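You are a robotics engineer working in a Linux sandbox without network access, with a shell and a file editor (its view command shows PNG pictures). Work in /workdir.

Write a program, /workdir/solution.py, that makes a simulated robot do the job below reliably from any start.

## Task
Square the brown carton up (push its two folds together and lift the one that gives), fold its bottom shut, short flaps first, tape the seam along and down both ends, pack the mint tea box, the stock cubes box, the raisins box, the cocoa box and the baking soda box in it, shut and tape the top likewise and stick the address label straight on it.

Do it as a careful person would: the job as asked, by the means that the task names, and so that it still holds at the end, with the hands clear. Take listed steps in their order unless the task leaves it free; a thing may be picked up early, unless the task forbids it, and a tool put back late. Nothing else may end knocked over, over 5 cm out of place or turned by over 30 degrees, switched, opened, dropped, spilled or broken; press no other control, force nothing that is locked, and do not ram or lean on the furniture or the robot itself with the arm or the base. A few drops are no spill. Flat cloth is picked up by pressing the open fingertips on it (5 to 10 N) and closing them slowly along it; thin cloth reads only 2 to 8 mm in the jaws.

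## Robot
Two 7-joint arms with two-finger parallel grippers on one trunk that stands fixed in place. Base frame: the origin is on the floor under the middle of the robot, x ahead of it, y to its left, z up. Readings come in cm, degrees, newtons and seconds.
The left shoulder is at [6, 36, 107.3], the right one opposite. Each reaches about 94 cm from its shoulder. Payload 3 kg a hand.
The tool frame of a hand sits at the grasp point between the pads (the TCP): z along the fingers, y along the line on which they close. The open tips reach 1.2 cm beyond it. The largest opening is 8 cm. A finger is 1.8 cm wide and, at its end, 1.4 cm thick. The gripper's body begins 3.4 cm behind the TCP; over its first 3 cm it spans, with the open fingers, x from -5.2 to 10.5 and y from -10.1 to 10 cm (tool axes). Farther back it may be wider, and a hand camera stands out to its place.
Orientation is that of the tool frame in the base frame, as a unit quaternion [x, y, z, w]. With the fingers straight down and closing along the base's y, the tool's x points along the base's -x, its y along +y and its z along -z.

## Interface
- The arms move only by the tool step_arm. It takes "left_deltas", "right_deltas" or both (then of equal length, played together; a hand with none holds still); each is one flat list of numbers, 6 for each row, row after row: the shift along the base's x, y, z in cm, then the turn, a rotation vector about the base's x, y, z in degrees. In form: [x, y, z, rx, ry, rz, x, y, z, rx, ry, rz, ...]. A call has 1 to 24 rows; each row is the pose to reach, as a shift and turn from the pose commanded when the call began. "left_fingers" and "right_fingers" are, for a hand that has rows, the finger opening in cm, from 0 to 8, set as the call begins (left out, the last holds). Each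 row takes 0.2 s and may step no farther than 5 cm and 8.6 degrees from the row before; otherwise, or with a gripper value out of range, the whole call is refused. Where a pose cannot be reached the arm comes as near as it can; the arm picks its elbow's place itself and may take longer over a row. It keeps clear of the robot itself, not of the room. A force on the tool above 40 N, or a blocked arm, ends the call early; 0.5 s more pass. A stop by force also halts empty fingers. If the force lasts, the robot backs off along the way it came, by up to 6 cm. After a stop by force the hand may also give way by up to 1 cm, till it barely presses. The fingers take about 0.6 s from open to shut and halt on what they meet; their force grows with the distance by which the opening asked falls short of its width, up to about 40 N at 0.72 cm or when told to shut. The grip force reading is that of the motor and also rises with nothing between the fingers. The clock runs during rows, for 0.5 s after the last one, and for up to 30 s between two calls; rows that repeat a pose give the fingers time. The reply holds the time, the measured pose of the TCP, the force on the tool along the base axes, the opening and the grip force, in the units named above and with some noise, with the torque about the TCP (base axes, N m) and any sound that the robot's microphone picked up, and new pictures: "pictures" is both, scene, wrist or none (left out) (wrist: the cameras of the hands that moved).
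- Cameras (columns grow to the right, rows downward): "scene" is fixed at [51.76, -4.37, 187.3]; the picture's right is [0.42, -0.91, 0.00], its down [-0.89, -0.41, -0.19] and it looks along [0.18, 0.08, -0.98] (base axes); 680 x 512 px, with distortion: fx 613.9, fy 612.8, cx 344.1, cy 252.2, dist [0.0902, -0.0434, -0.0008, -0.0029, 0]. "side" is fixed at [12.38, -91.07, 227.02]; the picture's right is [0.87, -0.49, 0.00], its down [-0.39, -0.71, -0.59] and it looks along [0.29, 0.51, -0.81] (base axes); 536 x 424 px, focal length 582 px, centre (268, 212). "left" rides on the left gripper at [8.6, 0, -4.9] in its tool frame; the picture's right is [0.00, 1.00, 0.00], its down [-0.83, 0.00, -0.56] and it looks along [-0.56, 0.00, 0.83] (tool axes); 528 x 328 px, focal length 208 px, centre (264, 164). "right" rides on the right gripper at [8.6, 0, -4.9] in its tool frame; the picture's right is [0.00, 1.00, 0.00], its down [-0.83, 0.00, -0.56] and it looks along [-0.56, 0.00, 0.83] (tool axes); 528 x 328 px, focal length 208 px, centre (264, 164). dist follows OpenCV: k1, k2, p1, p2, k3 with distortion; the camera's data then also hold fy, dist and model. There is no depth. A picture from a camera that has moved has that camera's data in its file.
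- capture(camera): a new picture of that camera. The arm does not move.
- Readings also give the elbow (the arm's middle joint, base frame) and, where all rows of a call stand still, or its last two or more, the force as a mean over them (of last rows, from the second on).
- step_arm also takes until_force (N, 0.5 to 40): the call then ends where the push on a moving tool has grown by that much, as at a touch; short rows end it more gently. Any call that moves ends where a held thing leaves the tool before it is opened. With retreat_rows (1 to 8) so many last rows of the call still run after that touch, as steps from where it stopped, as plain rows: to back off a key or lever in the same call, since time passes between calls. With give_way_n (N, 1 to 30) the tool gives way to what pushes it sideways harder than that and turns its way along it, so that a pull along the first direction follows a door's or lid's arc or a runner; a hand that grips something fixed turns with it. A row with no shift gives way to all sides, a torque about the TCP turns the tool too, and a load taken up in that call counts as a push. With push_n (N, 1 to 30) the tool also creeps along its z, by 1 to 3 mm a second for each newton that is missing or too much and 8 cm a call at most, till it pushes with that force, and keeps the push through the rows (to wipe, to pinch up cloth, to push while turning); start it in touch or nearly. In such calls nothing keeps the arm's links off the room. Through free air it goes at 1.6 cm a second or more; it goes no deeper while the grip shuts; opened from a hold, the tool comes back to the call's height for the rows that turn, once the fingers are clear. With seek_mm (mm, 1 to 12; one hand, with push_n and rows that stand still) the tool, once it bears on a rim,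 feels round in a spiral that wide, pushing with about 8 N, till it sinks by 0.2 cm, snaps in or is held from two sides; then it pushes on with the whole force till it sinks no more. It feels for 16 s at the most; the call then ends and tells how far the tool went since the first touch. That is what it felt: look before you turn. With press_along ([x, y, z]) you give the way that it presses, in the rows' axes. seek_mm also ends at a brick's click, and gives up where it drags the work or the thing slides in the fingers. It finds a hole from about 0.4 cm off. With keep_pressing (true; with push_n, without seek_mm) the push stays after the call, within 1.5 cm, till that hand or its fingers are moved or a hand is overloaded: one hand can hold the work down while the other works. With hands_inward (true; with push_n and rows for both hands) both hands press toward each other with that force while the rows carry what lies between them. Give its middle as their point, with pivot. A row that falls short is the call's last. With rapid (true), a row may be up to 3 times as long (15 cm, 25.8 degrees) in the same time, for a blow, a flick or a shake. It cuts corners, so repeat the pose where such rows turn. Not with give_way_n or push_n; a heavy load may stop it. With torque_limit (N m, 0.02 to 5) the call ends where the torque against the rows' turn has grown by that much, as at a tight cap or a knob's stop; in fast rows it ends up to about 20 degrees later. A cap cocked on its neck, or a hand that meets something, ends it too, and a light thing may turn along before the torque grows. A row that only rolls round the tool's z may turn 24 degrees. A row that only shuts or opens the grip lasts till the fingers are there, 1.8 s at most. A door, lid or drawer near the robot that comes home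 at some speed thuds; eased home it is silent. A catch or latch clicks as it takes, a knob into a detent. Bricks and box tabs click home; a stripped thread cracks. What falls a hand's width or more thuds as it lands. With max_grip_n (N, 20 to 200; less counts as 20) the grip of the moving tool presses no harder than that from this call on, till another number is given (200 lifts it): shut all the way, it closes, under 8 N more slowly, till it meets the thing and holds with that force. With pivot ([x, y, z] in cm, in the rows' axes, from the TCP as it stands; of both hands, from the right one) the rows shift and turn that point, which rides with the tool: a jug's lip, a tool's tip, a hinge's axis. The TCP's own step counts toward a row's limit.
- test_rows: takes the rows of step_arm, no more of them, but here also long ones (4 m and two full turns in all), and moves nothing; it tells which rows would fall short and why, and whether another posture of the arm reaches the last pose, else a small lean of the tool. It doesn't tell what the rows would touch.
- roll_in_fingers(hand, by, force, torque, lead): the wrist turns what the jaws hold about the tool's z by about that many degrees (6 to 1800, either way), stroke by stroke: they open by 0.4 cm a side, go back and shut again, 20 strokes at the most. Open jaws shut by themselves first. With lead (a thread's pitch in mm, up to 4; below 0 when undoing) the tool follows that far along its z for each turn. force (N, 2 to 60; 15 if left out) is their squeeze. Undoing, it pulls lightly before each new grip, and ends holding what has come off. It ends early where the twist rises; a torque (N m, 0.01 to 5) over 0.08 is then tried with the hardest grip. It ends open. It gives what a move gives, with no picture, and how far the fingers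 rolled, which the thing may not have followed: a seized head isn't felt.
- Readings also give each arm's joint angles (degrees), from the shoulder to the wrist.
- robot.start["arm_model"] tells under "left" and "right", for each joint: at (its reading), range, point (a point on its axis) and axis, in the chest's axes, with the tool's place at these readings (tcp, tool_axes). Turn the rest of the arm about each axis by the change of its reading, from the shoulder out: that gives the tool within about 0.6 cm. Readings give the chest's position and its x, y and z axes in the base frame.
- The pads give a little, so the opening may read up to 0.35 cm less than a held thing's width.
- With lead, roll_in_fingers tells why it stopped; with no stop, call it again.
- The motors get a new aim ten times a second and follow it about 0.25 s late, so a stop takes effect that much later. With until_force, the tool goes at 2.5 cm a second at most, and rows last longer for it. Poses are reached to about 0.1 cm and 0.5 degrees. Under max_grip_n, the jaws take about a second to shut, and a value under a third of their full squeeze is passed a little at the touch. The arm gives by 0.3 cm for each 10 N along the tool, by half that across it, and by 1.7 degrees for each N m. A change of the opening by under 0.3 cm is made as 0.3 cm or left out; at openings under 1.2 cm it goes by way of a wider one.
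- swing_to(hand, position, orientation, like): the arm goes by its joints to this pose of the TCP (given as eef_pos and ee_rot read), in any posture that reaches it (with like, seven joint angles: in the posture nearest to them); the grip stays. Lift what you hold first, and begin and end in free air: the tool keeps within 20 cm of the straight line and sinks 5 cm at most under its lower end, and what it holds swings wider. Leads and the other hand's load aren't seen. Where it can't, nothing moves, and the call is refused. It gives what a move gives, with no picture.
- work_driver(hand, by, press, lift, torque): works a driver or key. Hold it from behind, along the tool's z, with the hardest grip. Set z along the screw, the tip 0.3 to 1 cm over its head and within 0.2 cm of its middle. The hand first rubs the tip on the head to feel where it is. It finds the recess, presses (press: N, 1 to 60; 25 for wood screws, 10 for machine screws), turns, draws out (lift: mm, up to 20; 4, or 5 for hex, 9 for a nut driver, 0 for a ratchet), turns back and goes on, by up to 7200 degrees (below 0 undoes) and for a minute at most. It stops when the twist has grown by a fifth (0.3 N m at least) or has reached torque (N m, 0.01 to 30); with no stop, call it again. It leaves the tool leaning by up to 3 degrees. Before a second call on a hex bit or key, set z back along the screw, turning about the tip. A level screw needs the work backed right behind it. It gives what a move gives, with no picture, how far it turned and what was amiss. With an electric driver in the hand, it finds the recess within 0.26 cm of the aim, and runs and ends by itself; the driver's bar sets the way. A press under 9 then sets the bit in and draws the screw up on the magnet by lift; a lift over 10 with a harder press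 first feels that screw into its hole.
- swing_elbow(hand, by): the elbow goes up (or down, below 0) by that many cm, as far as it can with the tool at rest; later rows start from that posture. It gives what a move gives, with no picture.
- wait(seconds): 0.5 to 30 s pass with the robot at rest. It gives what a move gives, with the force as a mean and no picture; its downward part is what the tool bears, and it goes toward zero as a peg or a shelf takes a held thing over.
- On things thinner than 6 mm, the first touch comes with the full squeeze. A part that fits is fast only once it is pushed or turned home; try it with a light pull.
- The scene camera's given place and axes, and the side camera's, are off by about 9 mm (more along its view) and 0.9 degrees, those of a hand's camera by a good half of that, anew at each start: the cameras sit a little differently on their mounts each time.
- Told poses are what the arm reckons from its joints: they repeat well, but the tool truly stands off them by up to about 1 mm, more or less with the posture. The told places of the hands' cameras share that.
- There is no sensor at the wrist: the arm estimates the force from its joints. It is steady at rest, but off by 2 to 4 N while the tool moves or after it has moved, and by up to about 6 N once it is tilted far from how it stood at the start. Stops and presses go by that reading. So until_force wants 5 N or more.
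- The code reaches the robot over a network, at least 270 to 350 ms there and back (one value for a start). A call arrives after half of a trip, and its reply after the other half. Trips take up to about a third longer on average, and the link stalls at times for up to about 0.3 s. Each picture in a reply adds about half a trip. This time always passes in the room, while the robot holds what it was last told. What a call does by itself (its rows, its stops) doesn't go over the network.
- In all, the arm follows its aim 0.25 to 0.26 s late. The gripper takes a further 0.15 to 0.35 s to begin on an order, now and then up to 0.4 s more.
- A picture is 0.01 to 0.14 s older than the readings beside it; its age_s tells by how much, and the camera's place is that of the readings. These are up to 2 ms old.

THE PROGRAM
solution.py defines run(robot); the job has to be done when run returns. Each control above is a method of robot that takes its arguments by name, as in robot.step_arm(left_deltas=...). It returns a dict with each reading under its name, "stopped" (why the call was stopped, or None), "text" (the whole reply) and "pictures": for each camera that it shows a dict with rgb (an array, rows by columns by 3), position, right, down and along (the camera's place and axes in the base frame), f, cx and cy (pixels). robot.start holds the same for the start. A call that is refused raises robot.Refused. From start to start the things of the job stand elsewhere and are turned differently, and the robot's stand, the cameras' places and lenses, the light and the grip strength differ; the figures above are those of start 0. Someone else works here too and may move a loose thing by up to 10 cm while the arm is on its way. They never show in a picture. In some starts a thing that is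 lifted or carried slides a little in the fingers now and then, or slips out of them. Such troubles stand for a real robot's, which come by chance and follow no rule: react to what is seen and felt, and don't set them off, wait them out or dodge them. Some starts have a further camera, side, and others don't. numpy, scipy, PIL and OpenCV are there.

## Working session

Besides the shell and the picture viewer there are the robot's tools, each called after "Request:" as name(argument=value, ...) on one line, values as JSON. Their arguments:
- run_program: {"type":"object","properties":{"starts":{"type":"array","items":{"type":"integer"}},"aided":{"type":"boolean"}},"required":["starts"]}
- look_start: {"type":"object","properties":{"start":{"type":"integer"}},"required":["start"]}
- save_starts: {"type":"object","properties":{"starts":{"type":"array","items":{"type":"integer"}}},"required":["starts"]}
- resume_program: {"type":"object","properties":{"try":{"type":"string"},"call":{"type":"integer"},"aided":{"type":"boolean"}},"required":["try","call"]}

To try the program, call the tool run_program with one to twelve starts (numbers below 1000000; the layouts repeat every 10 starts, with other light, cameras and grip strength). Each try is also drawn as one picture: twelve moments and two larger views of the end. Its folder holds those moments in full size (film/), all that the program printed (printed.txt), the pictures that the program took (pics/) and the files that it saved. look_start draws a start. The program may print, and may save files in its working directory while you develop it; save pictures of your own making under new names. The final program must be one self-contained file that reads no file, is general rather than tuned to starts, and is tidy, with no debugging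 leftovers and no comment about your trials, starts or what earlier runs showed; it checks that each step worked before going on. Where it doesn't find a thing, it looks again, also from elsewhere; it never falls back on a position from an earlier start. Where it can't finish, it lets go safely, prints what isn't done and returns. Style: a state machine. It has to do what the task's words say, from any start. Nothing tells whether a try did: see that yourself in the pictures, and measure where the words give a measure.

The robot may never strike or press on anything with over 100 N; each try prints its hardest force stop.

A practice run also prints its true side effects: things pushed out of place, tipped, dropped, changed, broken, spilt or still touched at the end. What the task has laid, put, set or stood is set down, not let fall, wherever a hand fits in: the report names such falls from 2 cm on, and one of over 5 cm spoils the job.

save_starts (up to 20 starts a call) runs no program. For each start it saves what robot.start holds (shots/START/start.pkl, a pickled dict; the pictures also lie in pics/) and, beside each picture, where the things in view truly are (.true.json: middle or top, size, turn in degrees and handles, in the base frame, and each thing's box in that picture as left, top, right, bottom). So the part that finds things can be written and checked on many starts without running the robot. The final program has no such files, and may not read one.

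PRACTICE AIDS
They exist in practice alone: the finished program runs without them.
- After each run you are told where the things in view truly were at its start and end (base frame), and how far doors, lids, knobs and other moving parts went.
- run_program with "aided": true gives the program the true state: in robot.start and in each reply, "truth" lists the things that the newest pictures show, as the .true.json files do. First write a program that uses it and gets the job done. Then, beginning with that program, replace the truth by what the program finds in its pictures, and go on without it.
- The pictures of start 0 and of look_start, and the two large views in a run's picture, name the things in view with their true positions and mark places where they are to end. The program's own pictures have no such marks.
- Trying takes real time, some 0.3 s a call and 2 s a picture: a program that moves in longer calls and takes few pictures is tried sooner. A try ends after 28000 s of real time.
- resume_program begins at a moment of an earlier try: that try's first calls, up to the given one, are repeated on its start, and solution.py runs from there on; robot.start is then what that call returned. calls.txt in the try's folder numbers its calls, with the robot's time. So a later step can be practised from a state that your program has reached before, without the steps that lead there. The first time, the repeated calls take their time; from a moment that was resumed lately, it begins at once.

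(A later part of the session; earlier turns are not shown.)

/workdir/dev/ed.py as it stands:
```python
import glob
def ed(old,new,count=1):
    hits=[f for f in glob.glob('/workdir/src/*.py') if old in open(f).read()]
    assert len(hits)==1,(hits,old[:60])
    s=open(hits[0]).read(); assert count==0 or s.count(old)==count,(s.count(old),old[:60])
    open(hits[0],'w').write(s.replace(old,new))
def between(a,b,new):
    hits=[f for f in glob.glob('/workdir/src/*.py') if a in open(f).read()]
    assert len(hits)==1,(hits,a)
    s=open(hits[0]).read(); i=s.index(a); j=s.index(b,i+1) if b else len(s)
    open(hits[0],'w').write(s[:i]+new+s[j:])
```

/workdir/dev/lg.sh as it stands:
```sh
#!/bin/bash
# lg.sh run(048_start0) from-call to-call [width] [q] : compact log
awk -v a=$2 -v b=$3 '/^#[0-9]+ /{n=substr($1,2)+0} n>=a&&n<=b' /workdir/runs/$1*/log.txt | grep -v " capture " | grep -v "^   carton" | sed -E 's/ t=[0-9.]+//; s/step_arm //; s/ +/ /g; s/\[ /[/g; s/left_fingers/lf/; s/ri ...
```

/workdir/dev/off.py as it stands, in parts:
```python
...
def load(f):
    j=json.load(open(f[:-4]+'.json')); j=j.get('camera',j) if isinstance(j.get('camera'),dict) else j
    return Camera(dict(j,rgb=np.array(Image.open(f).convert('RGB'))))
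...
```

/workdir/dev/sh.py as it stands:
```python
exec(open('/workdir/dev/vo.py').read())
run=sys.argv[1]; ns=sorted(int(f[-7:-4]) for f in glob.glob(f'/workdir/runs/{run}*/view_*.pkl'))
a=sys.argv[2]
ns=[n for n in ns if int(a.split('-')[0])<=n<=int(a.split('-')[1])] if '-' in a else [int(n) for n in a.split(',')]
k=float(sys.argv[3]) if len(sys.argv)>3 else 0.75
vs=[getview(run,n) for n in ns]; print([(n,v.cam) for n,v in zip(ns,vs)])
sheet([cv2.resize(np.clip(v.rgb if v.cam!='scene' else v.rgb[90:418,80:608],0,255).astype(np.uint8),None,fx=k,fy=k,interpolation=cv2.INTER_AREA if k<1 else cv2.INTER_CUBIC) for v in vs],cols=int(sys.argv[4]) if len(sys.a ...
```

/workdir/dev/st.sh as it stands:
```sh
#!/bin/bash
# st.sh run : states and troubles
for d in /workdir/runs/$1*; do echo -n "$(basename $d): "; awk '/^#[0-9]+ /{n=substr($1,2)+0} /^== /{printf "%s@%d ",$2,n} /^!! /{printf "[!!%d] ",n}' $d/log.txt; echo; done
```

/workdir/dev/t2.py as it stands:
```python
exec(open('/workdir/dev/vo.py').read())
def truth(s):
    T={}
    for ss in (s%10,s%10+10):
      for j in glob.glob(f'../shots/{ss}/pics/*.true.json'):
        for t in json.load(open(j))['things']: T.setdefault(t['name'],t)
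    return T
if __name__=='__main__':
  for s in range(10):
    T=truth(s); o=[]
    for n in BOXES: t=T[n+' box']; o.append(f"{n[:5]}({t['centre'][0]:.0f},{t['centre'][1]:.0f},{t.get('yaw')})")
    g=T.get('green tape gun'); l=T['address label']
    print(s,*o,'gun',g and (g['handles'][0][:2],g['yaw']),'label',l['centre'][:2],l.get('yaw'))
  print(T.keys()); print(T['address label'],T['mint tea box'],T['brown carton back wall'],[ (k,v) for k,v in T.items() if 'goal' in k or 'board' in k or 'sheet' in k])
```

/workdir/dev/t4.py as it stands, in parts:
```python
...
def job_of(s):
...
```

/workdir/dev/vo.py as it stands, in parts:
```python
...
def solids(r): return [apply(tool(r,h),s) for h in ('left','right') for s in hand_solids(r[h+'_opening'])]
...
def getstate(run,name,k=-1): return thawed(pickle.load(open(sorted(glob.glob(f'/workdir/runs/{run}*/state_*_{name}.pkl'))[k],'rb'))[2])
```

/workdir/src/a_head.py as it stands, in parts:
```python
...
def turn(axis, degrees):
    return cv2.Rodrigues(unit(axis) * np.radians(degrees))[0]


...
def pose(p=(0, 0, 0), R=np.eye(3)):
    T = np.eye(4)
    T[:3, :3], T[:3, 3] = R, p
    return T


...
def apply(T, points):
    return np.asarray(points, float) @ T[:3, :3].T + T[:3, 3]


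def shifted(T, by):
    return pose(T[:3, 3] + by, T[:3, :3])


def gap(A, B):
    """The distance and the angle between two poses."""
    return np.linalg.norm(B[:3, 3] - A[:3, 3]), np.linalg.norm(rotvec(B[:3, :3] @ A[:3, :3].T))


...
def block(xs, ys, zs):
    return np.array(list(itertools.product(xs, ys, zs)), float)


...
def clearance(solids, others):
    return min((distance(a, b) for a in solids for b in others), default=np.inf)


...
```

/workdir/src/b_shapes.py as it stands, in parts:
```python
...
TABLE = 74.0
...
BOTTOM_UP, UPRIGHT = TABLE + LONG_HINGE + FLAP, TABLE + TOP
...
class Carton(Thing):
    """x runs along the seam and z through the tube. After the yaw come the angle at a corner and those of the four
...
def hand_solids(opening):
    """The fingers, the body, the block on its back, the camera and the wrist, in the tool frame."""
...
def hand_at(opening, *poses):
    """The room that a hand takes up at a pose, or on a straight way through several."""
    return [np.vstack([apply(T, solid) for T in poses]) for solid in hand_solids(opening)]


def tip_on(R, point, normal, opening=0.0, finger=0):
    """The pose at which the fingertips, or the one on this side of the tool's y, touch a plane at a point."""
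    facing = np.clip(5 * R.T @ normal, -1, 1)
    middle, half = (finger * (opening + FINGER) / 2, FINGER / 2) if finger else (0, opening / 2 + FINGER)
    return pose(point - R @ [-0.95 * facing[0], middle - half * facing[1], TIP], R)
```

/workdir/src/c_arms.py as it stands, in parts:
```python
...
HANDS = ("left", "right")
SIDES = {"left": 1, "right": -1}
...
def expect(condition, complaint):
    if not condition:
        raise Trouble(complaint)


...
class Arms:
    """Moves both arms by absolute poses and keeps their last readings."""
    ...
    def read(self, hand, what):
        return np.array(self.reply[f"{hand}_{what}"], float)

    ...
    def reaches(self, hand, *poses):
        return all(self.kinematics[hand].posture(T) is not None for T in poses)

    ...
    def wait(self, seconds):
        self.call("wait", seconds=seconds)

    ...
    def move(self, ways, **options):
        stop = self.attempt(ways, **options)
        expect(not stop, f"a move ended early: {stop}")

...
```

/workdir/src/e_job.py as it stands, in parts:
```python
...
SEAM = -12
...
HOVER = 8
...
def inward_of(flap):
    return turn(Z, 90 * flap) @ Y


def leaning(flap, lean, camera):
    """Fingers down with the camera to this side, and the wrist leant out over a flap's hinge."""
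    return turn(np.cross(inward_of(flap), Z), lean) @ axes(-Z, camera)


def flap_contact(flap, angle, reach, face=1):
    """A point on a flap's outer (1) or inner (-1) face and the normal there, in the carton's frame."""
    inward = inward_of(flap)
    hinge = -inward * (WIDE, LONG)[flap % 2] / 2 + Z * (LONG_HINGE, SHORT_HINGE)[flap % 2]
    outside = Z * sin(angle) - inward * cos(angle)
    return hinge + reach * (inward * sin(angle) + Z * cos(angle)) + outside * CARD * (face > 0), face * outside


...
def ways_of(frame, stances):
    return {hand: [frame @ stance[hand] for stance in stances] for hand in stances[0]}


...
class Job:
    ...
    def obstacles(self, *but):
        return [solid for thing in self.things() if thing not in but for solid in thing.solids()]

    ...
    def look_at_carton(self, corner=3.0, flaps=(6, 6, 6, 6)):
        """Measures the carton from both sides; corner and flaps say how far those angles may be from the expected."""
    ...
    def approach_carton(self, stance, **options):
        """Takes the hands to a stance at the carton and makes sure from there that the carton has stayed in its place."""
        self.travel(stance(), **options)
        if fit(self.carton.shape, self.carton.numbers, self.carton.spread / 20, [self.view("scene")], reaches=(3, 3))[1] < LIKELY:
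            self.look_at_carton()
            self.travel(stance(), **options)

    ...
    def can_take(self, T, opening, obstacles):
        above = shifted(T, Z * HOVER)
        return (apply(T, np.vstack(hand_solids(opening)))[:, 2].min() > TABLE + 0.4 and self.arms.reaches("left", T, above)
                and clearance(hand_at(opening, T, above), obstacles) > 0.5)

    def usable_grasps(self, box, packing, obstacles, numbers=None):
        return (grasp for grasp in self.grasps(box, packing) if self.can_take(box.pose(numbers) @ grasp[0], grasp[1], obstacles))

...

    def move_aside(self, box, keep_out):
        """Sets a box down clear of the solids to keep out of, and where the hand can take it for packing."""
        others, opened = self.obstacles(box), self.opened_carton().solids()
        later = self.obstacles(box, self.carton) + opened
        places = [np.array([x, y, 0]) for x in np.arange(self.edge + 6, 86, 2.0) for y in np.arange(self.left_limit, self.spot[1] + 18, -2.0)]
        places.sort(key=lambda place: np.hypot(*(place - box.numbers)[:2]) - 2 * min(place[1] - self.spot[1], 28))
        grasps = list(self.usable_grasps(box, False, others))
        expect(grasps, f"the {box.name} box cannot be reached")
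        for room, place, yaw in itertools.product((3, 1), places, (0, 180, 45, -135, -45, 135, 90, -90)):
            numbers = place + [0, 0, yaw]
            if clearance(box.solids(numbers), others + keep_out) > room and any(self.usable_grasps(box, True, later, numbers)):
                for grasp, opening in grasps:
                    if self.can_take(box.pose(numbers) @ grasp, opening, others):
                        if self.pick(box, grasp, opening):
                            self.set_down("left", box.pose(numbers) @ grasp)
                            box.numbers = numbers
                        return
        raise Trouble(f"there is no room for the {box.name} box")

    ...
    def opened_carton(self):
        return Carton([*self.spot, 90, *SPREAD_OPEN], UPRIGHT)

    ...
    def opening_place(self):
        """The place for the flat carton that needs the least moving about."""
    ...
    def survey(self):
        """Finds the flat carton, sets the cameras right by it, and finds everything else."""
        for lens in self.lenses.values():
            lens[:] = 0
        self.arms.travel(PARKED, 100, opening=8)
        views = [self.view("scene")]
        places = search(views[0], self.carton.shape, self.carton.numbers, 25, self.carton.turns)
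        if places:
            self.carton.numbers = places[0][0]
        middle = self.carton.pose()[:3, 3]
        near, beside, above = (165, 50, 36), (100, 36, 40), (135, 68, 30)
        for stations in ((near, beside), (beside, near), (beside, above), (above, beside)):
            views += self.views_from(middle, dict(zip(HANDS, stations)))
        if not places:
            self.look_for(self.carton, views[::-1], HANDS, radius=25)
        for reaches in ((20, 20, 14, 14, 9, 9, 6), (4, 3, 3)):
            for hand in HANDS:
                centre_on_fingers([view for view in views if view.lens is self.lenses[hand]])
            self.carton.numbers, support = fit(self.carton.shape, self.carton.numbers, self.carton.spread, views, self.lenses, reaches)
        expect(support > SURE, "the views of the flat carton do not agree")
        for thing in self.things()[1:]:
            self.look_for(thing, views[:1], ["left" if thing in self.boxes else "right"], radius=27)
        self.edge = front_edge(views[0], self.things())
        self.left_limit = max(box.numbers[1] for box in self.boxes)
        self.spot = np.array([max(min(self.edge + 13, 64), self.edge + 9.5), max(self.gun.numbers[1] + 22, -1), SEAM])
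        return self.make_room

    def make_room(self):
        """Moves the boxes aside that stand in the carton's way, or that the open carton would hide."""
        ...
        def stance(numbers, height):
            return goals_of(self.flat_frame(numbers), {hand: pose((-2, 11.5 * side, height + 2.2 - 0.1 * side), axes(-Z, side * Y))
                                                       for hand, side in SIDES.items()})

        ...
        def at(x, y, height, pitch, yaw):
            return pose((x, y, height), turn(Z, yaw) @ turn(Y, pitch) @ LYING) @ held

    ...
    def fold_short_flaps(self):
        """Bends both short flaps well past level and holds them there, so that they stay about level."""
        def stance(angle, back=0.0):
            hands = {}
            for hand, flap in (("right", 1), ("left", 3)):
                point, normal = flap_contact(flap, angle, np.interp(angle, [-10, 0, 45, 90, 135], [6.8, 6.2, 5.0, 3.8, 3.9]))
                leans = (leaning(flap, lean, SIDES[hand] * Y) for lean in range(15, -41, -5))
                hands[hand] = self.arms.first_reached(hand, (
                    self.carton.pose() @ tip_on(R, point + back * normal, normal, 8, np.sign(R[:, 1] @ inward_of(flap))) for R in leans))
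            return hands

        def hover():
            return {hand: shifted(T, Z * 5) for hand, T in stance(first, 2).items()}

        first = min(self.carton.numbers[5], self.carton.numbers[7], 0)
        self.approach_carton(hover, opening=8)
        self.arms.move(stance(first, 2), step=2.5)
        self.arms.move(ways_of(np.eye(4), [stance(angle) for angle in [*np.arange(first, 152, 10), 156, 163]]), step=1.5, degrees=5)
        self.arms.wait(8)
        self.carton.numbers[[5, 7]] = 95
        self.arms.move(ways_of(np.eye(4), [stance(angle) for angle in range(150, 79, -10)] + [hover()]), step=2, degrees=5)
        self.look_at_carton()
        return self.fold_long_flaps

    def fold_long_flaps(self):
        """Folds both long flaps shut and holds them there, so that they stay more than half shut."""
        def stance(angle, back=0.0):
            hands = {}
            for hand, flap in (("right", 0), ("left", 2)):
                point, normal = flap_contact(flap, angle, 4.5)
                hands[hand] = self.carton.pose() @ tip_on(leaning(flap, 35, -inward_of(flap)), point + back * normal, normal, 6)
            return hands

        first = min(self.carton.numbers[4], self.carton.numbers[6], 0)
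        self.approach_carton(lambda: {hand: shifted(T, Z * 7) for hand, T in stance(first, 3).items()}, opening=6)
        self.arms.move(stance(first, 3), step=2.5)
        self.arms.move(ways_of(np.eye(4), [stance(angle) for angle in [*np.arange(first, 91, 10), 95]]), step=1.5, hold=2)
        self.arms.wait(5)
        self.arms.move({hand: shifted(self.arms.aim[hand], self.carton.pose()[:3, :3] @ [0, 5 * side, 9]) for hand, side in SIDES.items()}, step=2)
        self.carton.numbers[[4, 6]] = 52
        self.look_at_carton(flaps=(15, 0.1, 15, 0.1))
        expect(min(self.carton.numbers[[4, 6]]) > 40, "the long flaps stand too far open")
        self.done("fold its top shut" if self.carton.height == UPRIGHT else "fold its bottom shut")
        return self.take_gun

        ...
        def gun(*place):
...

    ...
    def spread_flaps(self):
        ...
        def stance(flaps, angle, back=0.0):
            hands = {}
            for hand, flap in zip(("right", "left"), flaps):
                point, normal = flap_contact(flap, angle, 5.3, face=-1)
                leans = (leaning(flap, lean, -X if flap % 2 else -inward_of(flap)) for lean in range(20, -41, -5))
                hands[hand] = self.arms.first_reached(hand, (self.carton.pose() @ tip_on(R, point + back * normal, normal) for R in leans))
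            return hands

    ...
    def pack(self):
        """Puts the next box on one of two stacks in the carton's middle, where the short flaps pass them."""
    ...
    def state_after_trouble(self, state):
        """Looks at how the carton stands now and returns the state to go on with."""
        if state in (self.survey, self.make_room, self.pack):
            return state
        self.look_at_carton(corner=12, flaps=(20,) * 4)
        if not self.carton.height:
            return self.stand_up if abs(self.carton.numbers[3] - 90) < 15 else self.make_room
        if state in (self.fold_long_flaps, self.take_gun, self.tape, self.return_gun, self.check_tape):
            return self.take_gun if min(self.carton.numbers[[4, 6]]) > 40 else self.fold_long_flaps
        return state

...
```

Request:
resume_program(try="runs/052_start13", call=76, aided=true)

```text
start 13: the program ran to its end; ended at 206 s after 12 calls; force stops 0; side effects: lp carton left bottom is still touched; lp carton back bottom is still touched; lp carton right bottom is still touched; picture: runs/061_start13/film.png
truly, at the start (base frame, cm): brown carton middle [71.0, 20.5, 74.2], turned -90.0 degrees; mint tea box middle [57.7, 35.3, 76.0], turned -165.0 degrees; brown carton inside top [66.5, 20.5, 81.8], turned -90.0 degrees; stock cubes box middle [62.7, 50.3, 75.3], turned -129.0 degrees; raisins box middle [88.7, 26.0, 75.6], turned -89.0 degrees; cocoa box middle [69.6, 39.8, 76.0], turned -124.0 degrees; baking soda box middle [84.0, 48.5, 75.5], turned -159.0 degrees; address label middle [61.5, -28.0, 81.5], turned -90.0 degrees; brown carton back bottom flap middle [62.1, 5.5, 75.1], turned to 0.0 degrees (shut 90.0, open 0.0); brown carton back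 wall middle [71.0, 5.5, 75.1], turned to 178.0 degrees (shut 90.0, open 0.0); green tape gun middle [72.9, -14.5, 76.9], turned 0.0 degrees; brown carton back top flap middle [79.9, 5.5, 75.1], turned to 0.0 degrees (shut 90.0, open 0.0); brown carton front bottom flap middle [62.1, 20.5, 74.2], turned to 0.0 degrees (shut 90.0, open 0.0); brown carton left bottom flap middle [62.5, 24.0, 74.8], turned to 0.0 degrees (shut 90.0, open 0.0); brown carton left wall middle [71.0, 24.0, 74.8], turned to 2.0 degrees (shut 90.0, open 0.0); label feeder middle [64.1, -28.0, 77.7], turned -90.0 degrees
truly, at the end (base frame, cm): brown carton middle [67.3, 13.2, 87.2], turned 168.0 degrees; mint tea box middle [73.0, 50.2, 76.0], turned -179.0 degrees; stock cubes box middle [62.7, 50.3, 75.3], turned -129.0 degrees; raisins box middle [88.7, 26.0, 75.6], turned -89.0 degrees; cocoa box middle [83.2, 38.2, 76.0], turned -179.0 degrees; baking soda box middle [84.0, 48.5, 75.5], turned -159.0 degrees; address label middle [61.5, -28.0, 81.5], turned -90.0 degrees; brown carton right wall middle [54.4, 8.1, 87.7], turned to 87.1 degrees (shut 90.0, open 0.0); brown carton right bottom flap middle [55.0, 8.0, 88.6], turned to 172.0 degrees (shut 90.0, open 0.0); brown carton left bottom flap middle [73.3, 4.2, 89.3], turned to 123.3 degrees (shut 90.0, open 0.0); brown carton left wall middle [76.2, 3.4, 86.6], turned to 87.1 degrees (shut 90.0, open 0.0); brown carton right top flap middle [54.0, 8.3, 79.2], turned to -0.0 degrees (shut 90.0, open 0.0); brown carton front bottom flap middle [67.8, 13.2, 96.0], turned to -1.5 degrees (shut 90.0, open 0.0); brown carton back bottom flap middle [63.8, -1.4, 96.0], turned to 5.6 degrees (shut 90.0, open 0.0); brown carton back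 wall middle [63.3, -1.6, 87.1], turned to 92.9 degrees (shut 90.0, open 0.0); brown carton back top flap middle [62.9, -1.7, 78.3], turned to -2.0 degrees (shut 90.0, open 0.0)
truly, parts that move: brown carton back bottom flap turns from 90 (shut) to 0 (open) degrees: 0 at the start, -0.2 to 5.6 on the way, 5.6 at the end; brown carton back wall turns from 90 (shut) to 0 (open) degrees: 178 at the start, 92.9 to 178 on the way, 92.9 at the end; brown carton back top flap turns from 90 (shut) to 0 (open) degrees: 0 at the start, -2 to 0 on the way, -2 at the end; brown carton front bottom flap turns from 90 (shut) to 0 (open) degrees: 0 at the start, -1.5 to 0.2 on the way, -1.5 at the end; brown carton left bottom flap turns from 90 (shut) to 0 (open) degrees: 0 at the start, 0 to 123.3 on the way, 123.3 at the end; brown carton left wall turns from 90 (shut) to 0 (open) degrees: 2 at the start, 2 to 87.1 on the way, 87.1 at the end; brown carton right bottom flap turns from 90 (shut) to 0 (open) degrees: 0 at the start, 0 to 172 on the way, 172 at the end; brown carton right wall turns from 90 (shut) to 0 (open) degrees: 85.7 at the start, 85.7 to 87.1 on the way, 87.1 at the end
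{'right bottom flap': (172.0, [55.0, 8.0, 88.6]), 'left bottom flap': (123.3, [73.3, 4.2, 89.3]), 'back bottom flap': (5.6, [63.8, -1.4, 96.0]), 'front bottom flap': (-1.5, [67.8, 13.2, 96.0])} [[-0.2 -1.   0.2 77. ]
 [-1.   0.2 -0.1  3.3]
 [ 0.  -0.2 -1.  91.5]
 [ 0.   0.   0.   1. ]] [[-0.2 -1.   0.2 77.5]
 [-1.   0.2 -0.   3.1]
 [ 0.  -0.2 -1.  89.7]
 [ 0.   0.   0.   1. ]] [-11.5   1.2  26.8] [-1.7  0.5 -0.2]
halted
```

```bash
cd /workdir/dev; python3 sh.py 061_start13 84-99 1.1 2
```

```text
[(86, 'left'), (87, 'right'), (88, 'scene')]
```

View /workdir/v/a.png

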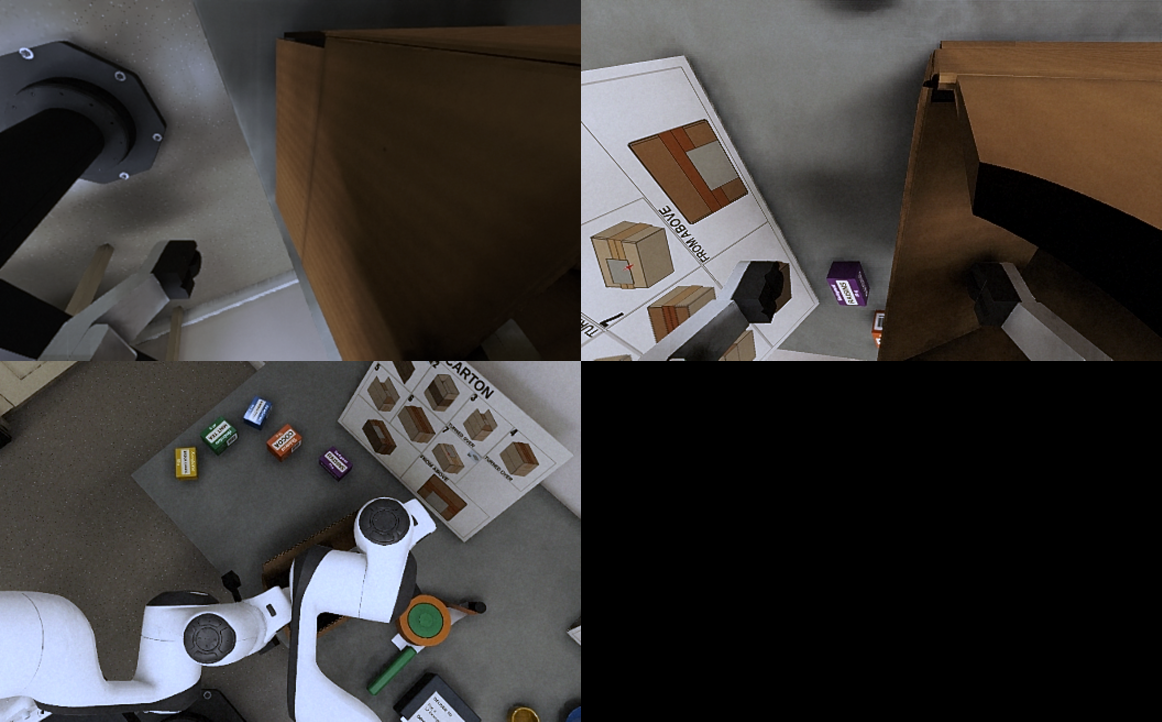

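```bash
cd /workdir/dev; cat > t11.py <<'E'
exec(open('/workdir/dev/vo.py').read())
class R: start=pickle.load(open('/workdir/shots/1/start.pkl','rb'))
A=Arms(R)
def leans(spot,height,twist,flap=1,hand='right'):
    C=Carton([*spot,90,0,0,0,0],height); out=[]
    longs=[C.solids()[k] for k in (1,7)]
    for angle in (-22,0,45,90,130,163):
        point, normal = flap_contact(flap, angle, np.interp(angle, [-10, 0, 45, 90, 135], [6.8, 6.2, 5.0, 3.8, 3.9]))
        for lean in range(15,-41,-5):
            Rr=leaning(flap, lean, turn(Z,twist)@(SIDES[hand] * Y)); T=C.pose() @ tip_on(Rr, point, normal, 8, np.sign(Rr[:, 1] @ inward_of(flap)))
            if A.reaches(hand,T,shifted(T,HOVER*Z+X)): break
        S=hand_solids(8); S.append(block((2,10.7),(-1.5,1.5),(-4.8,-8.2)))
        out.append((lean,round(clearance([apply(T,s) for s in S[-1:]],longs),1),round(clearance([apply(T,s) for s in S[:4]+S[5:6]],longs),1)))
    return out
for tw in (0,15,25,35):
  for sp in [(64,-1),(64,6),(61,6)]: print(tw,sp,leans((*sp,-12),BOTTOM_UP,tw))
  print(tw,'left',leans((64,-1,-12),BOTTOM_UP,tw,3,'left'))
E
python3 t11.py
```

```text
0 (64, -1) [(-20, 7.2, 5.6), (-15, 5.9, 5.7), (-5, 2.3, 3.0), (5, 0.0, 2.3), (5, 0.1, 2.3), (0, 1.3, 2.6)]
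0 (64, 6) [(-30, 6.5, 5.4), (-25, 5.7, 5.5), (-15, 2.7, 3.3), (-10, 0.0, 2.3), (-5, 0.0, 2.3), (-10, 0.0, 2.3)]
0 (61, 6) [(-25, 6.9, 5.5), (-15, 5.9, 5.7), (-5, 2.3, 3.0), (0, 0.0, 2.3), (0, 0.0, 2.3), (0, 1.3, 2.6)]
0 left [(15, 9.1, 6.7), (15, 6.8, 6.3), (15, 2.5, 3.2), (15, 0.5, 2.3), (15, 1.1, 2.4), (15, 2.8, 3.2)]
15 (64, -1) [(-20, 8.8, 3.7), (-15, 7.4, 3.9), (-5, 3.5, 2.9), (0, 1.8, 1.1), (0, 1.6, 0.5), (-5, 2.5, 0.6)]
15 (64, 6) [(-35, 8.0, 3.6), (-25, 7.2, 3.5), (-15, 3.5, 3.2), (-15, 0.7, 1.0), (-10, 0.0, 0.4), (-15, 0.8, 0.1)]
15 (61, 6) [(-25, 8.6, 3.6), (-20, 7.3, 3.7), (-5, 3.5, 2.9), (0, 1.8, 1.1), (0, 1.6, 0.5), (-5, 2.5, 0.6)]
15 left [(15, 10.6, 5.1), (15, 8.3, 5.1), (15, 4.3, 2.4), (15, 2.4, 1.2), (15, 3.0, 0.7), (15, 4.7, 1.3)]
25 (64, -1) [(-25, 9.6, 3.1), (-15, 8.4, 3.5), (-5, 4.7, 2.2), (0, 3.2, 0.1), (0, 3.0, 0.0), (-5, 3.8, 0.0)]
25 (64, 6) [(-35, 9.0, 2.8), (-30, 8.1, 2.9), (-20, 4.6, 2.7), (-15, 2.3, 0.2), (-10, 1.5, 0.0), (-15, 2.2, 0.0)]
25 (61, 6) [(-25, 9.6, 3.1), (-20, 8.3, 3.2), (-10, 4.6, 2.4), (-5, 2.9, 0.1), (0, 3.0, 0.0), (-5, 3.8, 0.0)]
25 left [(15, 11.5, 4.8), (15, 9.3, 4.6), (15, 5.6, 2.0), (15, 3.7, 0.2), (15, 4.3, 0.0), (15, 5.9, 0.8)]
35 (64, -1) [(-25, 10.5, 2.8), (-20, 9.3, 3.0), (-5, 5.9, 1.9), (0, 4.7, 0.0), (0, 4.4, 0.0), (-5, 5.1, 0.0)]
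35 (64, 6) [(-35, 10.0, 2.5), (-30, 9.1, 2.7), (-20, 5.8, 2.2), (-15, 3.9, 0.0), (-10, 3.0, 0.0), (-15, 3.6, 0.0)]
35 (61, 6) [(-25, 10.5, 2.8), (-20, 9.3, 3.0), (-10, 5.8, 2.1), (-5, 4.4, 0.0), (0, 4.4, 0.0), (-5, 5.1, 0.0)]
35 left [(15, 12.3, 4.7), (15, 10.2, 4.1), (15, 6.9, 1.3), (15, 5.0, 0.0), (15, 5.5, 0.0), (15, 7.0, 0.2)]
```

```bash
cd /workdir/dev; python3 - <<'E'
from ed import *
ed("leans = (leaning(flap, lean, SIDES[hand] * Y) for lean in range(15, -41, -5))","leans = (leaning(flap, lean, turn(Z, 12) @ Y * SIDES[hand]) for lean in range(15, -41, -5))")
ed('''        self.spot = np.array([max(min(self.edge + 13, 64), self.edge + 9.5), max(self.gun.numbers[1] + 22, -1), SEAM])
''','''        aside = max(self.gun.numbers[1] + 22, -1)
        self.spot = np.array([max(63 - aside / 2, self.edge + 9.5), aside, SEAM])
''')
ed('''        self.arms.wait(8)
        self.carton.numbers[[5, 7]] = 95
''','''        self.arms.wait(8)
        bent = all(gap(self.arms.at(hand), self.arms.aim[hand])[0] < 1 for hand in HANDS)
        self.carton.numbers[[5, 7]] = 95
''')
ed('''        self.look_at_carton()
        return self.fold_long_flaps''','''        expect(bent, "a short flap is not bent far enough")
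        self.look_at_carton()
        return self.fold_long_flaps''')
ed('''        self.arms.move(ways_of(np.eye(4), [stance(angle) for angle in [*np.arange(first, 91, 10), 95]]), step=1.5, hold=2)
''','''        self.arms.move(ways_of(np.eye(4), [stance(angle) for angle in np.linspace(first, 70, 8)]), step=0.5, until_force=14)
        self.arms.move(ways_of(np.eye(4), [stance(angle) for angle in (80, 90, 95)]), step=1.5, hold=2)
''')
ed("return self.take_gun if min(self.carton.numbers[[4, 6]]) > 40 else self.fold_long_flaps",
'''shut = self.carton.numbers[[4, 6]]
            return self.take_gun if min(shut) > 40 else self.fold_long_flaps if max(shut) > 20 else self.fold_short_flaps''')
E
./st.sh 052_start17; ./lg.sh 052_start15 370 378 260 q; grep -h "!!" /workdir/runs/052_start17/log.txt; cat /workdir/runs/052_start17/printed.txt | head
```

```text
052_start17: survey@0 make_room@14 slide_flat@24 make_room@34 slide_flat@34 square_up@34 stand_up@50 fold_short_flaps@69 fold_long_flaps@79 take_gun@89 tape@104 return_gun@131 check_tape@142 turn_over@153 spread_flaps@172 [!!189] spread_flaps@195 pack@214 pack@224 [!!224] pack@226 [!!226] pack@227 [!!227] pack@228 [!!228] 
#370 |l p=[63.7 -3.5 79.8] F=[1.6 2.1 -1.0] q=[39, 46, -10, 94, 50, 42, 72] 
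#371 until_force=7 |l p=[63.8 -3.5 77.1] F=[2.5 2.5 -0.3] q=[38, 50, -9, 92, 51, 41, 71] stopped in row 17 TOUCH
#372 lf=8.0 |l p=[63.8 -3.5 77.2] F=[2.5 2.0 -1.1] q=[38, 50, -9, 92, 51, 41, 71] 
#373 |l p=[63.7 -3.5 82.0] F=[2.7 1.6 -1.6] q=[39, 44, -10, 95, 49, 44, 74] 
== pack
#374 |l p=[63.7 32.0 95.3] F=[2.3 0.9 -0.2] q=[21, 19, -26, 114, 38, 63, 53] |r p=[35.9 -34.0 106.0] F=[0.2 0.8 1.1] q=[-3, -47, 6, 161, 5, 66, -1] 
#375 lf=8.0 |l p=[63.7 31.9 100.3] F=[1.7 1.7 -1.4] q=[22, 14, -26, 112, 34, 67, 57] 
!! the left arm does not reach that far
#376 |l p=[36.0 34.0 105.9] F=[1.9 1.8 0.7] q=[23, -48, -18, 160, -15, 67, 17] |r p=[36.0 -34.0 106.] F=[0.4 0.4 -0.9] q=[-3, -46, 6, 161, 5, 66, -1] 
#377 swing_to hand=left |l p=[36.0 33.9 106.0] F=[1.5 0.3 0.7] q=[2, -46, 2, 161, 2, 65, 2] 
== pack
#378 |l p=[36.0 33.9 106.0] F=[1.2 0.5 0.7] q=[2, -46, 2, 161, 2, 65, 2] |r p=[36.0 -34.0 106.] F=[-0.4 0.9 -0.3] q=[-3, -46, 6, 161, 5, 66, -1] 
!! a move ended early: out of reach
!! the stock cubes box cannot be reached
!! the stock cubes box cannot be reached
!! the stock cubes box cannot be reached
!! the stock cubes box cannot be reached
spread_flaps: a move ended early: out of reach
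pack: the stock cubes box cannot be reached
pack: the stock cubes box cannot be reached
pack: the stock cubes box cannot be reached
pack: the stock cubes box cannot be reached
Giving up: too many tries
Not done: pack the boxes; fold its top shut; tape its top; stick the label on
```

```bash
cd /workdir/dev; cat t4.py | head -40; ./lg.sh 052_start17 172 195 260 q | grep -v fit | cut -c1-250 | tail -16; cat > t11.py <<'E'
exec(open('/workdir/dev/vo.py').read())
for run in ('052_start17','052_start15'):
  for st in ('square_up','pack'):
    j=getstate(run,st); print(run,st,j.spot,j.edge,j.carton.numbers,[(b.name,b.numbers.round(1).tolist()) for b in j.boxes])
E
python3 t11.py
```

```text
exec(open('/workdir/dev/vo.py').read())
exec(open('/workdir/dev/t2.py').read().split("if __name__")[0].split("\n",1)[1])
FLAT=[(70.85,1.9,-13),(71,8,0),(70.45,-9,20),(71,13,0),(65,8.6,-4),(71,3,0),(65.8,4.2,8),(69.9,3.6,12),(71,3,0),(71,-2,0)]
EDGE=[55,51.5,58,51.5,51.5,51.5,51.5,54,51.5,51.5]
S=pickle.load(open('/workdir/shots/0/start.pkl','rb'))
class R: start=S
def job_of(s):
    T=truth(s); J=Job(R); J.carton.numbers[:3]=FLAT[s]; J.edge=EDGE[s]
    for b in J.boxes: t=T[b.name+' box']; b.numbers=np.array([*t['centre'][:2],t['yaw']])
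    g=T.get('green tape gun',dict(handles=[[66,-24.5]],yaw=-3)); J.gun.numbers=np.array([*g['handles'][0][:2],g['yaw']])
    l=T['address label']; J.label.numbers=np.array([*l['centre'][:2],l['yaw']+90])
    J.left_limit=max(b.numbers[1] for b in J.boxes)
    J.spot=np.array([max(min(J.edge + 13, 64), J.edge + 9), max(J.gun.numbers[1] + 22, -1), SEAM])
    J.travel=lambda *a,**k: None; J.set_down=lambda *a,**k: print('      ->',J.last.numbers)
    def pick(box,grasp,opening): J.last=box; print('   pick',box.name,box.numbers,'tilt',round(np.degrees(np.arccos(-grasp[2,2]))),opening); return True
    J.pick=pick
    return J
if __name__=='__main__':
  for s in range(10):
    J=job_of(s); t0=time.time(); print(s,'spot',J.spot,'flat',J.carton.numbers[:3])
    try:
        J.make_room(); print('   open at',J.opening_place(),round(time.time()-t0,1))
    except Trouble as e: print('   TROUBLE',e)
#179 rf=0.0 lf=0.0 |l p=[68.2 3.1 96.9] F=[-0.7 -2.2 -4.0] q=[29, 31, -6, 92, 28, 56, -94] |r p=[66.2 -6.0 96.9] F=[-0.7 1.4 2.2] q=[24, 23, 0, 107, 24, 41, -71] 
#180 |l p=[68.1 3.0 90.9] F=[-0.5 -1.4 -2.8] q=[22, 36, 2, 94, 24, 49, -94] |r p=[66.1 -5.9 90.9] F=[0.5 -1.0 2.6] q=[23, 28, 2, 108, 27, 35, -74] 
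#181 |l p=[69.7 10.4 86.9] F=[-0.5 -3.7 2.3] q=[16, 37, 3, 96, 26, 47, -102] |r p=[64.6 -13.4 87.0] F=[-1.2 0.8 9.7] q=[18, 26, 2, 116, 33, 30, -86] 
#182 wait seconds=4 |l p=[69.7 10.5 86.9] F=[0.1 -3.8 1.3] q=[16, 37, 3, 96, 26, 47, -102] |r p=[64.6 -13.4 87.0] F=[-0.6 0.9 8.9] q=[18, 27, 2, 116, 33, 30, -86] 
#183 |l p=[69.1 7.7 90.6] F=[1.5 -1.5 -3.4] q=[18, 34, 3, 95, 24, 50, -98] |r p=[65.1 -10.6 90.6] F=[0.2 0.2 -0.2] q=[21, 24, 1, 114, 29, 34, -80] 
#184 |l p=[69.1 32.0 95.6] F=[0.8 -1.3 -2.3] q=[2, 24, -4, 103, 25, 60, -117] |r p=[65.2 -32.0 95.6] F=[-0.4 2.6 1.9] q=[5, 14, -5, 119, 30, 46, -98] 
#185 rf=0.0 |r p=[74.9 -3.1 96.5] F=[-1.5 0.7 1.6] q=[34, 52, -16, 55, 16, 79, 32] 
#186 lf=0.0 |l p=[59.5 1.7 96.6] F=[1.8 -0.5 -1.3] q=[51, 16, -18, 121, -4, 26, 21] left hand OOR: row 12 (row 12: the arm would meet the other arm; short by 1.5 cm and 4.0 degrees)
#187 lf=0.0 |l p=[59.4 1.8 96.7] F=[1.9 0.8 -1.5] q=[50, 16, -18, 121, -4, 26, 21] left hand OOR: row 1 (row 1: the arm would meet the other arm; short by 3.8 cm and 0.0 degrees)
#188 swing_to hand=left |l p=[59.1 8.3 100.6] F=[1.3 0.0 -2.9] q=[22, 6, 6, 128, -13, 28, 26] 
#189 |l p=[59.0 1.6 97.4] F=[0.5 -0.9 -1.2] q=[26, 14, 7, 121, -19, 27, 36] left hand OOR: row 2 (row 2: the arm would meet the other arm; short by 1.5 cm and 0.0 degrees)
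!! a move ended early: out of reach
#190 |l p=[36.0 34.0 105.9] F=[0.9 -0.2 -3.3] q=[12, -47, -7, 161, -6, 66, 9] |r p=[35.9 -34.0 106.0] F=[0.1 1.5 3.5] q=[29, -50, -23, 160, -19, 69, 21] 
#191 swing_to hand=right |r p=[36.0 -34.0 106.] F=[-0.9 1.8 2.2] q=[2, -46, 2, 161, 1, 66, 3] 
#192 |l p=[61.9 14.9 100.6] F=[1.6 0.1 -2.7] q=[33, 9, -14, 120, 19, 45, -67] |r p=[55.5 -14.2 100.6] F=[-0.7 0.3 0.7] q=[20, -2, 3, 135, 10, 35, -33] 
== spread_flaps
052_start17 square_up [ 65.75  -1.   -12.  ] 56.25 [69.8   3.91  0.4   1.91  0.02 -0.01  0.04  0.  ] [('mint tea', [62.2, 33.4, 0.0]), ('stock cubes', [92.9, 28.3, 90.5]), ('raisins', [77.2, 29.6, 72.8]), ('cocoa', [74.5, 39.4, 84.7]), ('baking soda', [93.0, 38.1, 23.4])]
052_start17 pack [ 65.75  -1.   -12.  ] 56.25 [ 67.04  -1.56 -13.75  92.75 -45.86 -17.53 -45.34 -19.83] [('stock cubes', [92.9, 28.3, 90.5]), ('raisins', [77.2, 29.6, 72.8]), ('cocoa', [74.5, 39.4, 84.7]), ('baking soda', [93.0, 38.1, 23.4])]
052_start15 square_up [ 64  -1 -12] 51.5 [66.07  3.96 -0.08  1.95  0.01  0.01  0.05 -0.01] [('mint tea', [63.5, 42.1, 0.0]), ('stock cubes', [54.1, 34.3, 86.5]), ('raisins', [75.9, 28.7, 69.6]), ('cocoa', [81.1, 42.1, 74.8]), ('baking soda', [87.3, 31.3, 116.7])]
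052_start15 pack [ 64  -1 -12] 51.5 [ 64.19  -1.3  -11.68  91.92 -44.37 -19.04 -43.44 -19.74] [('raisins', [75.9, 28.7, 69.6]), ('cocoa', [81.1, 42.1, 74.8]), ('baking soda', [87.3, 31.3, 116.7])]
```

```bash
cd /workdir/dev; python3 - <<'E'
from ed import *
ed('''        above = shifted(T, Z * HOVER)
        return (apply(T, np.vstack(hand_solids(opening)))[:, 2].min() > TABLE + 0.4 and self.arms.reaches("left", T, above)
                and clearance(hand_at(opening, T, above), obstacles) > 0.5)
''','''        return (apply(T, np.vstack(hand_solids(opening)))[:, 2].min() > TABLE + 0.4
                and self.arms.reaches("left", T, shifted(T, Z * 22))
                and clearance(hand_at(opening, T, shifted(T, Z * HOVER)), obstacles) > 0.5)
''')
ed('''        expect(grasps, f"the {box.name} box cannot be reached")
''','''        if not grasps:
            for other in self.boxes:
                for grasp, opening in self.usable_grasps(box, False, self.obstacles(box, other)):
                    T = box.pose() @ grasp
                    return self.move_aside(other, keep_out + hand_at(opening, T, shifted(T, Z * HOVER)))
        expect(grasps, f"the {box.name} box cannot be reached")
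''')
ed('''                leans = (leaning(flap, lean, -X if flap % 2 else -inward_of(flap)) for lean in range(20, -41, -5))
''','''                aside = turn(X, -12 * (flap == 3))
                leans = (aside @ leaning(flap, lean, -X if flap % 2 else -inward_of(flap)) for lean in range(20, -41, -5))
''')
E
sed -i 's/J.spot=np.array.*/a=max(J.gun.numbers[1] + 22, -1); J.spot=np.array([max(63-a\/2, J.edge + 9.5), a, SEAM])/; s/^EDGE=.*/EDGE=[56.25,51.5,56.25,51.5,51.5,51.5,51.5,56.25,51.5,51.5]/' t4.py
cat > t12.py <<'E'
exec(open('/workdir/dev/t4.py').read().split("if __name__")[0])
for s in range(10):
    J=job_of(s); t0=time.time(); print(s,'spot',J.spot,'flat',J.carton.numbers[:3])
    try:
        J.make_room(); print('   open at',J.opening_place(),round(time.time()-t0,1))
        J.carton=J.opened_carton(); J.carton.numbers[0]+=1
        J.look_at_carton=lambda: None; J.last=J.boxes[0]
        J.set_down=lambda *a,**k: None
        n=0
        while J.boxes and n<12: n+=1; J.pack()
        print('   packed',round(time.time()-t0,1))
    except Trouble as e: print('   TROUBLE',e)
E
python3 t12.py | awk '/pick/{printf "%s(%s) ",$2,$(NF-1); next} /->/{next} {print}'
```

```text
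Traceback (most recent call last):
  File "/workdir/dev/t12.py", line 1, in <module>
    exec(open('/workdir/dev/t4.py').read().split("if __name__")[0])
    ~~~~^^^^^^^^^^^^^^^^^^^^^^^^^^^^^^^^^^^^^^^^^^^^^^^^^^^^^^^^^^^
  File "<string>", line 2
    exec(open('/workdir/dev/t2.py').read().split("
                                                 ^
SyntaxError: unterminated string literal (detected at line 2)
```

```bash
cd /workdir/dev; sed -i "1s/.*/exec(open('\/workdir\/dev\/t4.py').read().rsplit('if __name__',1)[0])/" t12.py; python3 t12.py | awk '/pick/{printf "%s(%s) ",$2,$(NF-1); next} /->/{next} {print}'
```

```text
Still running in the background as job /tmp/bash_jobs.1000/248241a68b1c (pid 8254).
```

```bash
kill -- -$(cat /tmp/bash_jobs.1000/248241a68b1c/pid); cd /workdir/dev; nproc; timeout 100 python3 -u t12.py 2>&1 | head -40
```

```text
2
0 spot [ 65.75  -1.   -12.  ] flat [ 70.85   1.9  -13.  ]
   pick mint tea [ 76.3  29.6 160. ] tilt 0 8
      -> [ 76.3  29.6 160. ]
   open at [69.75  4.    0.  ] 2.4
   pick mint tea [76.25 30.8   0.  ] tilt 26 8
   pick stock cubes [ 65.1  37.7 131. ] tilt 26 8
   pick baking soda [88.9 29.  17. ] tilt 40 6.6
   pick raisins [ 93.8  38.  -46. ] tilt 50 8
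   pick raisins [ 68.25  32.8  -45.  ] tilt 26 8
   pick cocoa [76.9 38.8 24. ] tilt 26 8
   pick baking soda [ 82.25  26.8  -45.  ] tilt 26 8
   packed 5.7
1 spot [ 61.    4.3 -12. ] flat [71.  8.  0.]
   pick mint tea [ 83.2  30.3 168. ] tilt 0 8
      -> [ 83.2  30.3 168. ]
   open at [61. 12.  0.] 2.0
   pick mint tea [73.5 45.1 90. ] tilt 26 8
   pick stock cubes [ 59.7  45.1 111. ] tilt 26 8
   pick raisins [ 69.4  36.4 167. ] tilt 26 8
   pick cocoa [ 82.6  39.1 175. ] tilt 26 8
   pick baking soda [ 89.3  21.3 -49. ] tilt 26 8
   packed 2.1
2 spot [ 65.75  -1.   -12.  ] flat [70.45 -9.   20.  ]
   pick stock cubes [63.5 16.4 -5. ] tilt 0 8
      -> [63.5 16.4 -5. ]
   open at [69.75 -6.    0.  ] 1.9
   pick mint tea [ 75.6  26.7 -86. ] tilt 26 8
   pick stock cubes [64.25 22.9   0.  ] tilt 26 8
   pick raisins [65.  30.9 44. ] tilt 26 8
   pick cocoa [92.5 30.8 11. ] tilt 28 7.0
   pick cocoa [84.25 30.9   0.  ] tilt 26 8
   pick baking soda [ 88.5  19.9 106. ] tilt 26 8
   packed 2.5
3 spot [ 61.    5.8 -12. ] flat [71. 13.  0.]
   pick mint tea [  57.7   35.3 -165. ] tilt 0 7.5
      -> [  57.7   35.3 -165. ]
   open at [63. 12.  0.] 1.8
   pick mint tea [73.5 50.3  0. ] tilt 26 8
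   pick stock cubes [  62.7   50.3 -129. ] tilt 26 8
   pick raisins [ 88.7  26.  -89. ] tilt 26 8
```

```bash
cd /workdir/dev; sed -i 's/for s in range(10):/for s in map(int,sys.argv[1:]):/' t12.py; timeout -s INT 20 python3 -u t12.py 3 2>&1 | grep -v "^    \(~\|\^\)" | tail -22 | cut -c1-200
```

```text
3 spot [ 61.    5.8 -12. ] flat [71. 13.  0.]
   pick mint tea [  57.7   35.3 -165. ] tilt 0 7.5
      -> [  57.7   35.3 -165. ]
   open at [63. 12.  0.] 1.8
   pick mint tea [73.5 50.3  0. ] tilt 26 8
   pick stock cubes [  62.7   50.3 -129. ] tilt 26 8
   pick raisins [ 88.7  26.  -89. ] tilt 26 8
   pick cocoa [  69.6   39.8 -124. ] tilt 26 8
   pick baking soda [  84.    48.5 -159. ] tilt 26 8
   packed 1.8
```

```bash
cd /workdir/dev; for s in 4 5 6 7 8 9; do timeout -s INT 20 python3 -u t12.py $s 2>&1 | grep -v "^    \(~\|\^\)" | grep -v -- "->" | grep -v "tilt 26" | tail -9 | cut -c1-160; done
```

```text
4 spot [ 62.6   0.8 -12. ] flat [65.   8.6 -4. ]
   pick raisins [84.2  9.3 16. ] tilt 28 8
   open at [65.   8.6 -4. ] 1.2
   pick cocoa [  78.7   45.8 -113. ] tilt 0 7.0
   packed 1.5
5 spot [ 63.5  -1.  -12. ] flat [71.  3.  0.]
   open at [63.5  2.   0. ] 0.3
   packed 0.4
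6 spot [ 63.5  -1.  -12. ] flat [65.8  4.2  8. ]
   pick mint tea [ 60.7  31.1 122. ] tilt 0 7.5
   open at [63.5  6.   0. ] 1.7
   packed 1.8
7 spot [ 65.75  -1.   -12.  ] flat [69.9  3.6 12. ]
   open at [67.75  4.    0.  ] 0.5
   pick baking soda [  92.9   38.8 -155. ] tilt 28 6.6
   pick raisins [77.1 30.  73. ] tilt 0 6.6
   packed 3.6
8 spot [ 63.45  -0.9  -12.  ] flat [71.  3.  0.]
   pick mint tea [ 67.2  27.9 135. ] tilt 0 8
   pick baking soda [55.1 16.6 72. ] tilt 0 8
   open at [69.45  6.    0.  ] 3.5
   packed 3.5
    return next((q for q in (self.solve(T, seed) for seed in POSTURES) if q is not None), None)
                             ~~~~~~~~~~^^^^^^^^^
  File "/workdir/src/c_arms.py", line 51, in solve
    now, points, directions = self.chain(q)
                              ~~~~~~~~~~^^^
  File "/workdir/src/c_arms.py", line 42, in chain
    R = R @ cv2.Rodrigues(self.axes[k] * (q[k] - self.zero[k]))[0]
            ~~~~~~~~~~~~~^^^^^^^^^^^^^^^^^^^^^^^^^^^^^^^^^^^^^^
KeyboardInterrupt
```

```bash
cd /workdir/dev; timeout -s INT 15 python3 -u t12.py 9 2>&1 | grep -v "^    " | head -22 | cut -c1-160; python3 - <<'E'
exec(open('/workdir/dev/t4.py').read().rsplit('if __name__',1)[0])
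J=job_of(9); print([(b.name,b.numbers) for b in J.boxes],J.gun.numbers,J.left_limit)
E
```

```text
9 spot [ 63.5  -1.  -12. ] flat [71. -2.  0.]
   open at [67.5  0.   0. ] 0.4
Traceback (most recent call last):
  File "/workdir/dev/t12.py", line 10, in <module>
  File "/workdir/src/e_job.py", line 641, in pack
  File "/workdir/src/e_job.py", line 259, in move_aside
  File "/workdir/src/e_job.py", line 259, in move_aside
  File "/workdir/src/e_job.py", line 259, in move_aside
  [Previous line repeated 7 more times]
  File "/workdir/src/e_job.py", line 254, in move_aside
  File "/workdir/src/e_job.py", line 232, in <genexpr>
  File "/workdir/src/e_job.py", line 228, in can_take
  File "/workdir/src/c_arms.py", line 92, in reaches
  File "/workdir/src/c_arms.py", line 92, in <genexpr>
  File "/workdir/src/c_arms.py", line 71, in posture
  File "/workdir/src/c_arms.py", line 71, in <genexpr>
  File "/workdir/src/c_arms.py", line 71, in <genexpr>
  File "/workdir/src/c_arms.py", line 51, in solve
  File "/workdir/src/c_arms.py", line 43, in chain
KeyboardInterrupt
[('mint tea', array([88.3, 26.6,  0. ])), ('stock cubes', array([ 63.3,  37.8, -98. ])), ('raisins', array([ 73.5,  26. , -38. ])), ('cocoa', array([ 83.9,  36.7, -64. ])), ('baking soda', array([ 89.7,  19. , -88. ]))] [ 63.5 -31.2   0. ] 37.8
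```

```bash
cd /workdir/dev; python3 - <<'E'
from ed import *
between('''        if not grasps:
            for other in self.boxes:''','''        for room, place, yaw in''','''        if not grasps:
            return self.move_aside(*self.blocking(box, keep_out))
''')
ed('''    def move_aside(self, box, keep_out):''','''    def blocking(self, box, keep_out):
        """The box to move so that the hand gets at this one, and the solids that it has to keep out of then."""
        grasp, opening = next(self.usable_grasps(box, False, self.obstacles(*self.boxes)), (None, None))
        free = [other for other in self.boxes if any(self.usable_grasps(other, False, self.obstacles(other)))]
        expect(opening and free, f"the {box.name} box cannot be reached")
        room = hand_at(opening, box.pose() @ grasp, shifted(box.pose() @ grasp, Z * HOVER))
        return min(free, key=lambda other: clearance(other.solids(), room)), keep_out + room

    def move_aside(self, box, keep_out):''')
E
timeout -s INT 60 python3 -u t12.py 9 7 2>&1 | grep -v "^       " | head -32 | cut -c1-160
```

```text
9 spot [ 63.5  -1.  -12. ] flat [71. -2.  0.]
   open at [67.5  0.   0. ] 0.3
   pick cocoa [ 83.9  36.7 -64. ] tilt 0 7.0
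   pick cocoa [79.5 35.8  0. ] tilt 0 7.0
   pick cocoa [79.5 35.8  0. ] tilt 0 7.0
   pick cocoa [79.5 35.8  0. ] tilt 0 7.0
   pick cocoa [79.5 35.8  0. ] tilt 0 7.0
   pick cocoa [79.5 35.8  0. ] tilt 0 7.0
   pick cocoa [79.5 35.8  0. ] tilt 0 7.0
   pick cocoa [79.5 35.8  0. ] tilt 0 7.0
   pick cocoa [79.5 35.8  0. ] tilt 0 7.0
   pick cocoa [79.5 35.8  0. ] tilt 0 7.0
   pick cocoa [79.5 35.8  0. ] tilt 0 7.0
   pick cocoa [79.5 35.8  0. ] tilt 0 7.0
   packed 19.3
7 spot [ 65.75  -1.   -12.  ] flat [69.9  3.6 12. ]
   open at [67.75  4.    0.  ] 0.5
   pick mint tea [63.6 31.1 95. ] tilt 26 8
   pick baking soda [  92.9   38.8 -155. ] tilt 28 6.6
   pick stock cubes [92.8 29.  89. ] tilt 26 8
   pick raisins [77.1 30.  73. ] tilt 0 6.6
   pick raisins [78.25 29.8   0.  ] tilt 26 8
   pick cocoa [ 74.3  39.8 -95. ] tilt 26 8
   pick baking soda [68.25 29.8  90.  ] tilt 26 8
   packed 2.8
```

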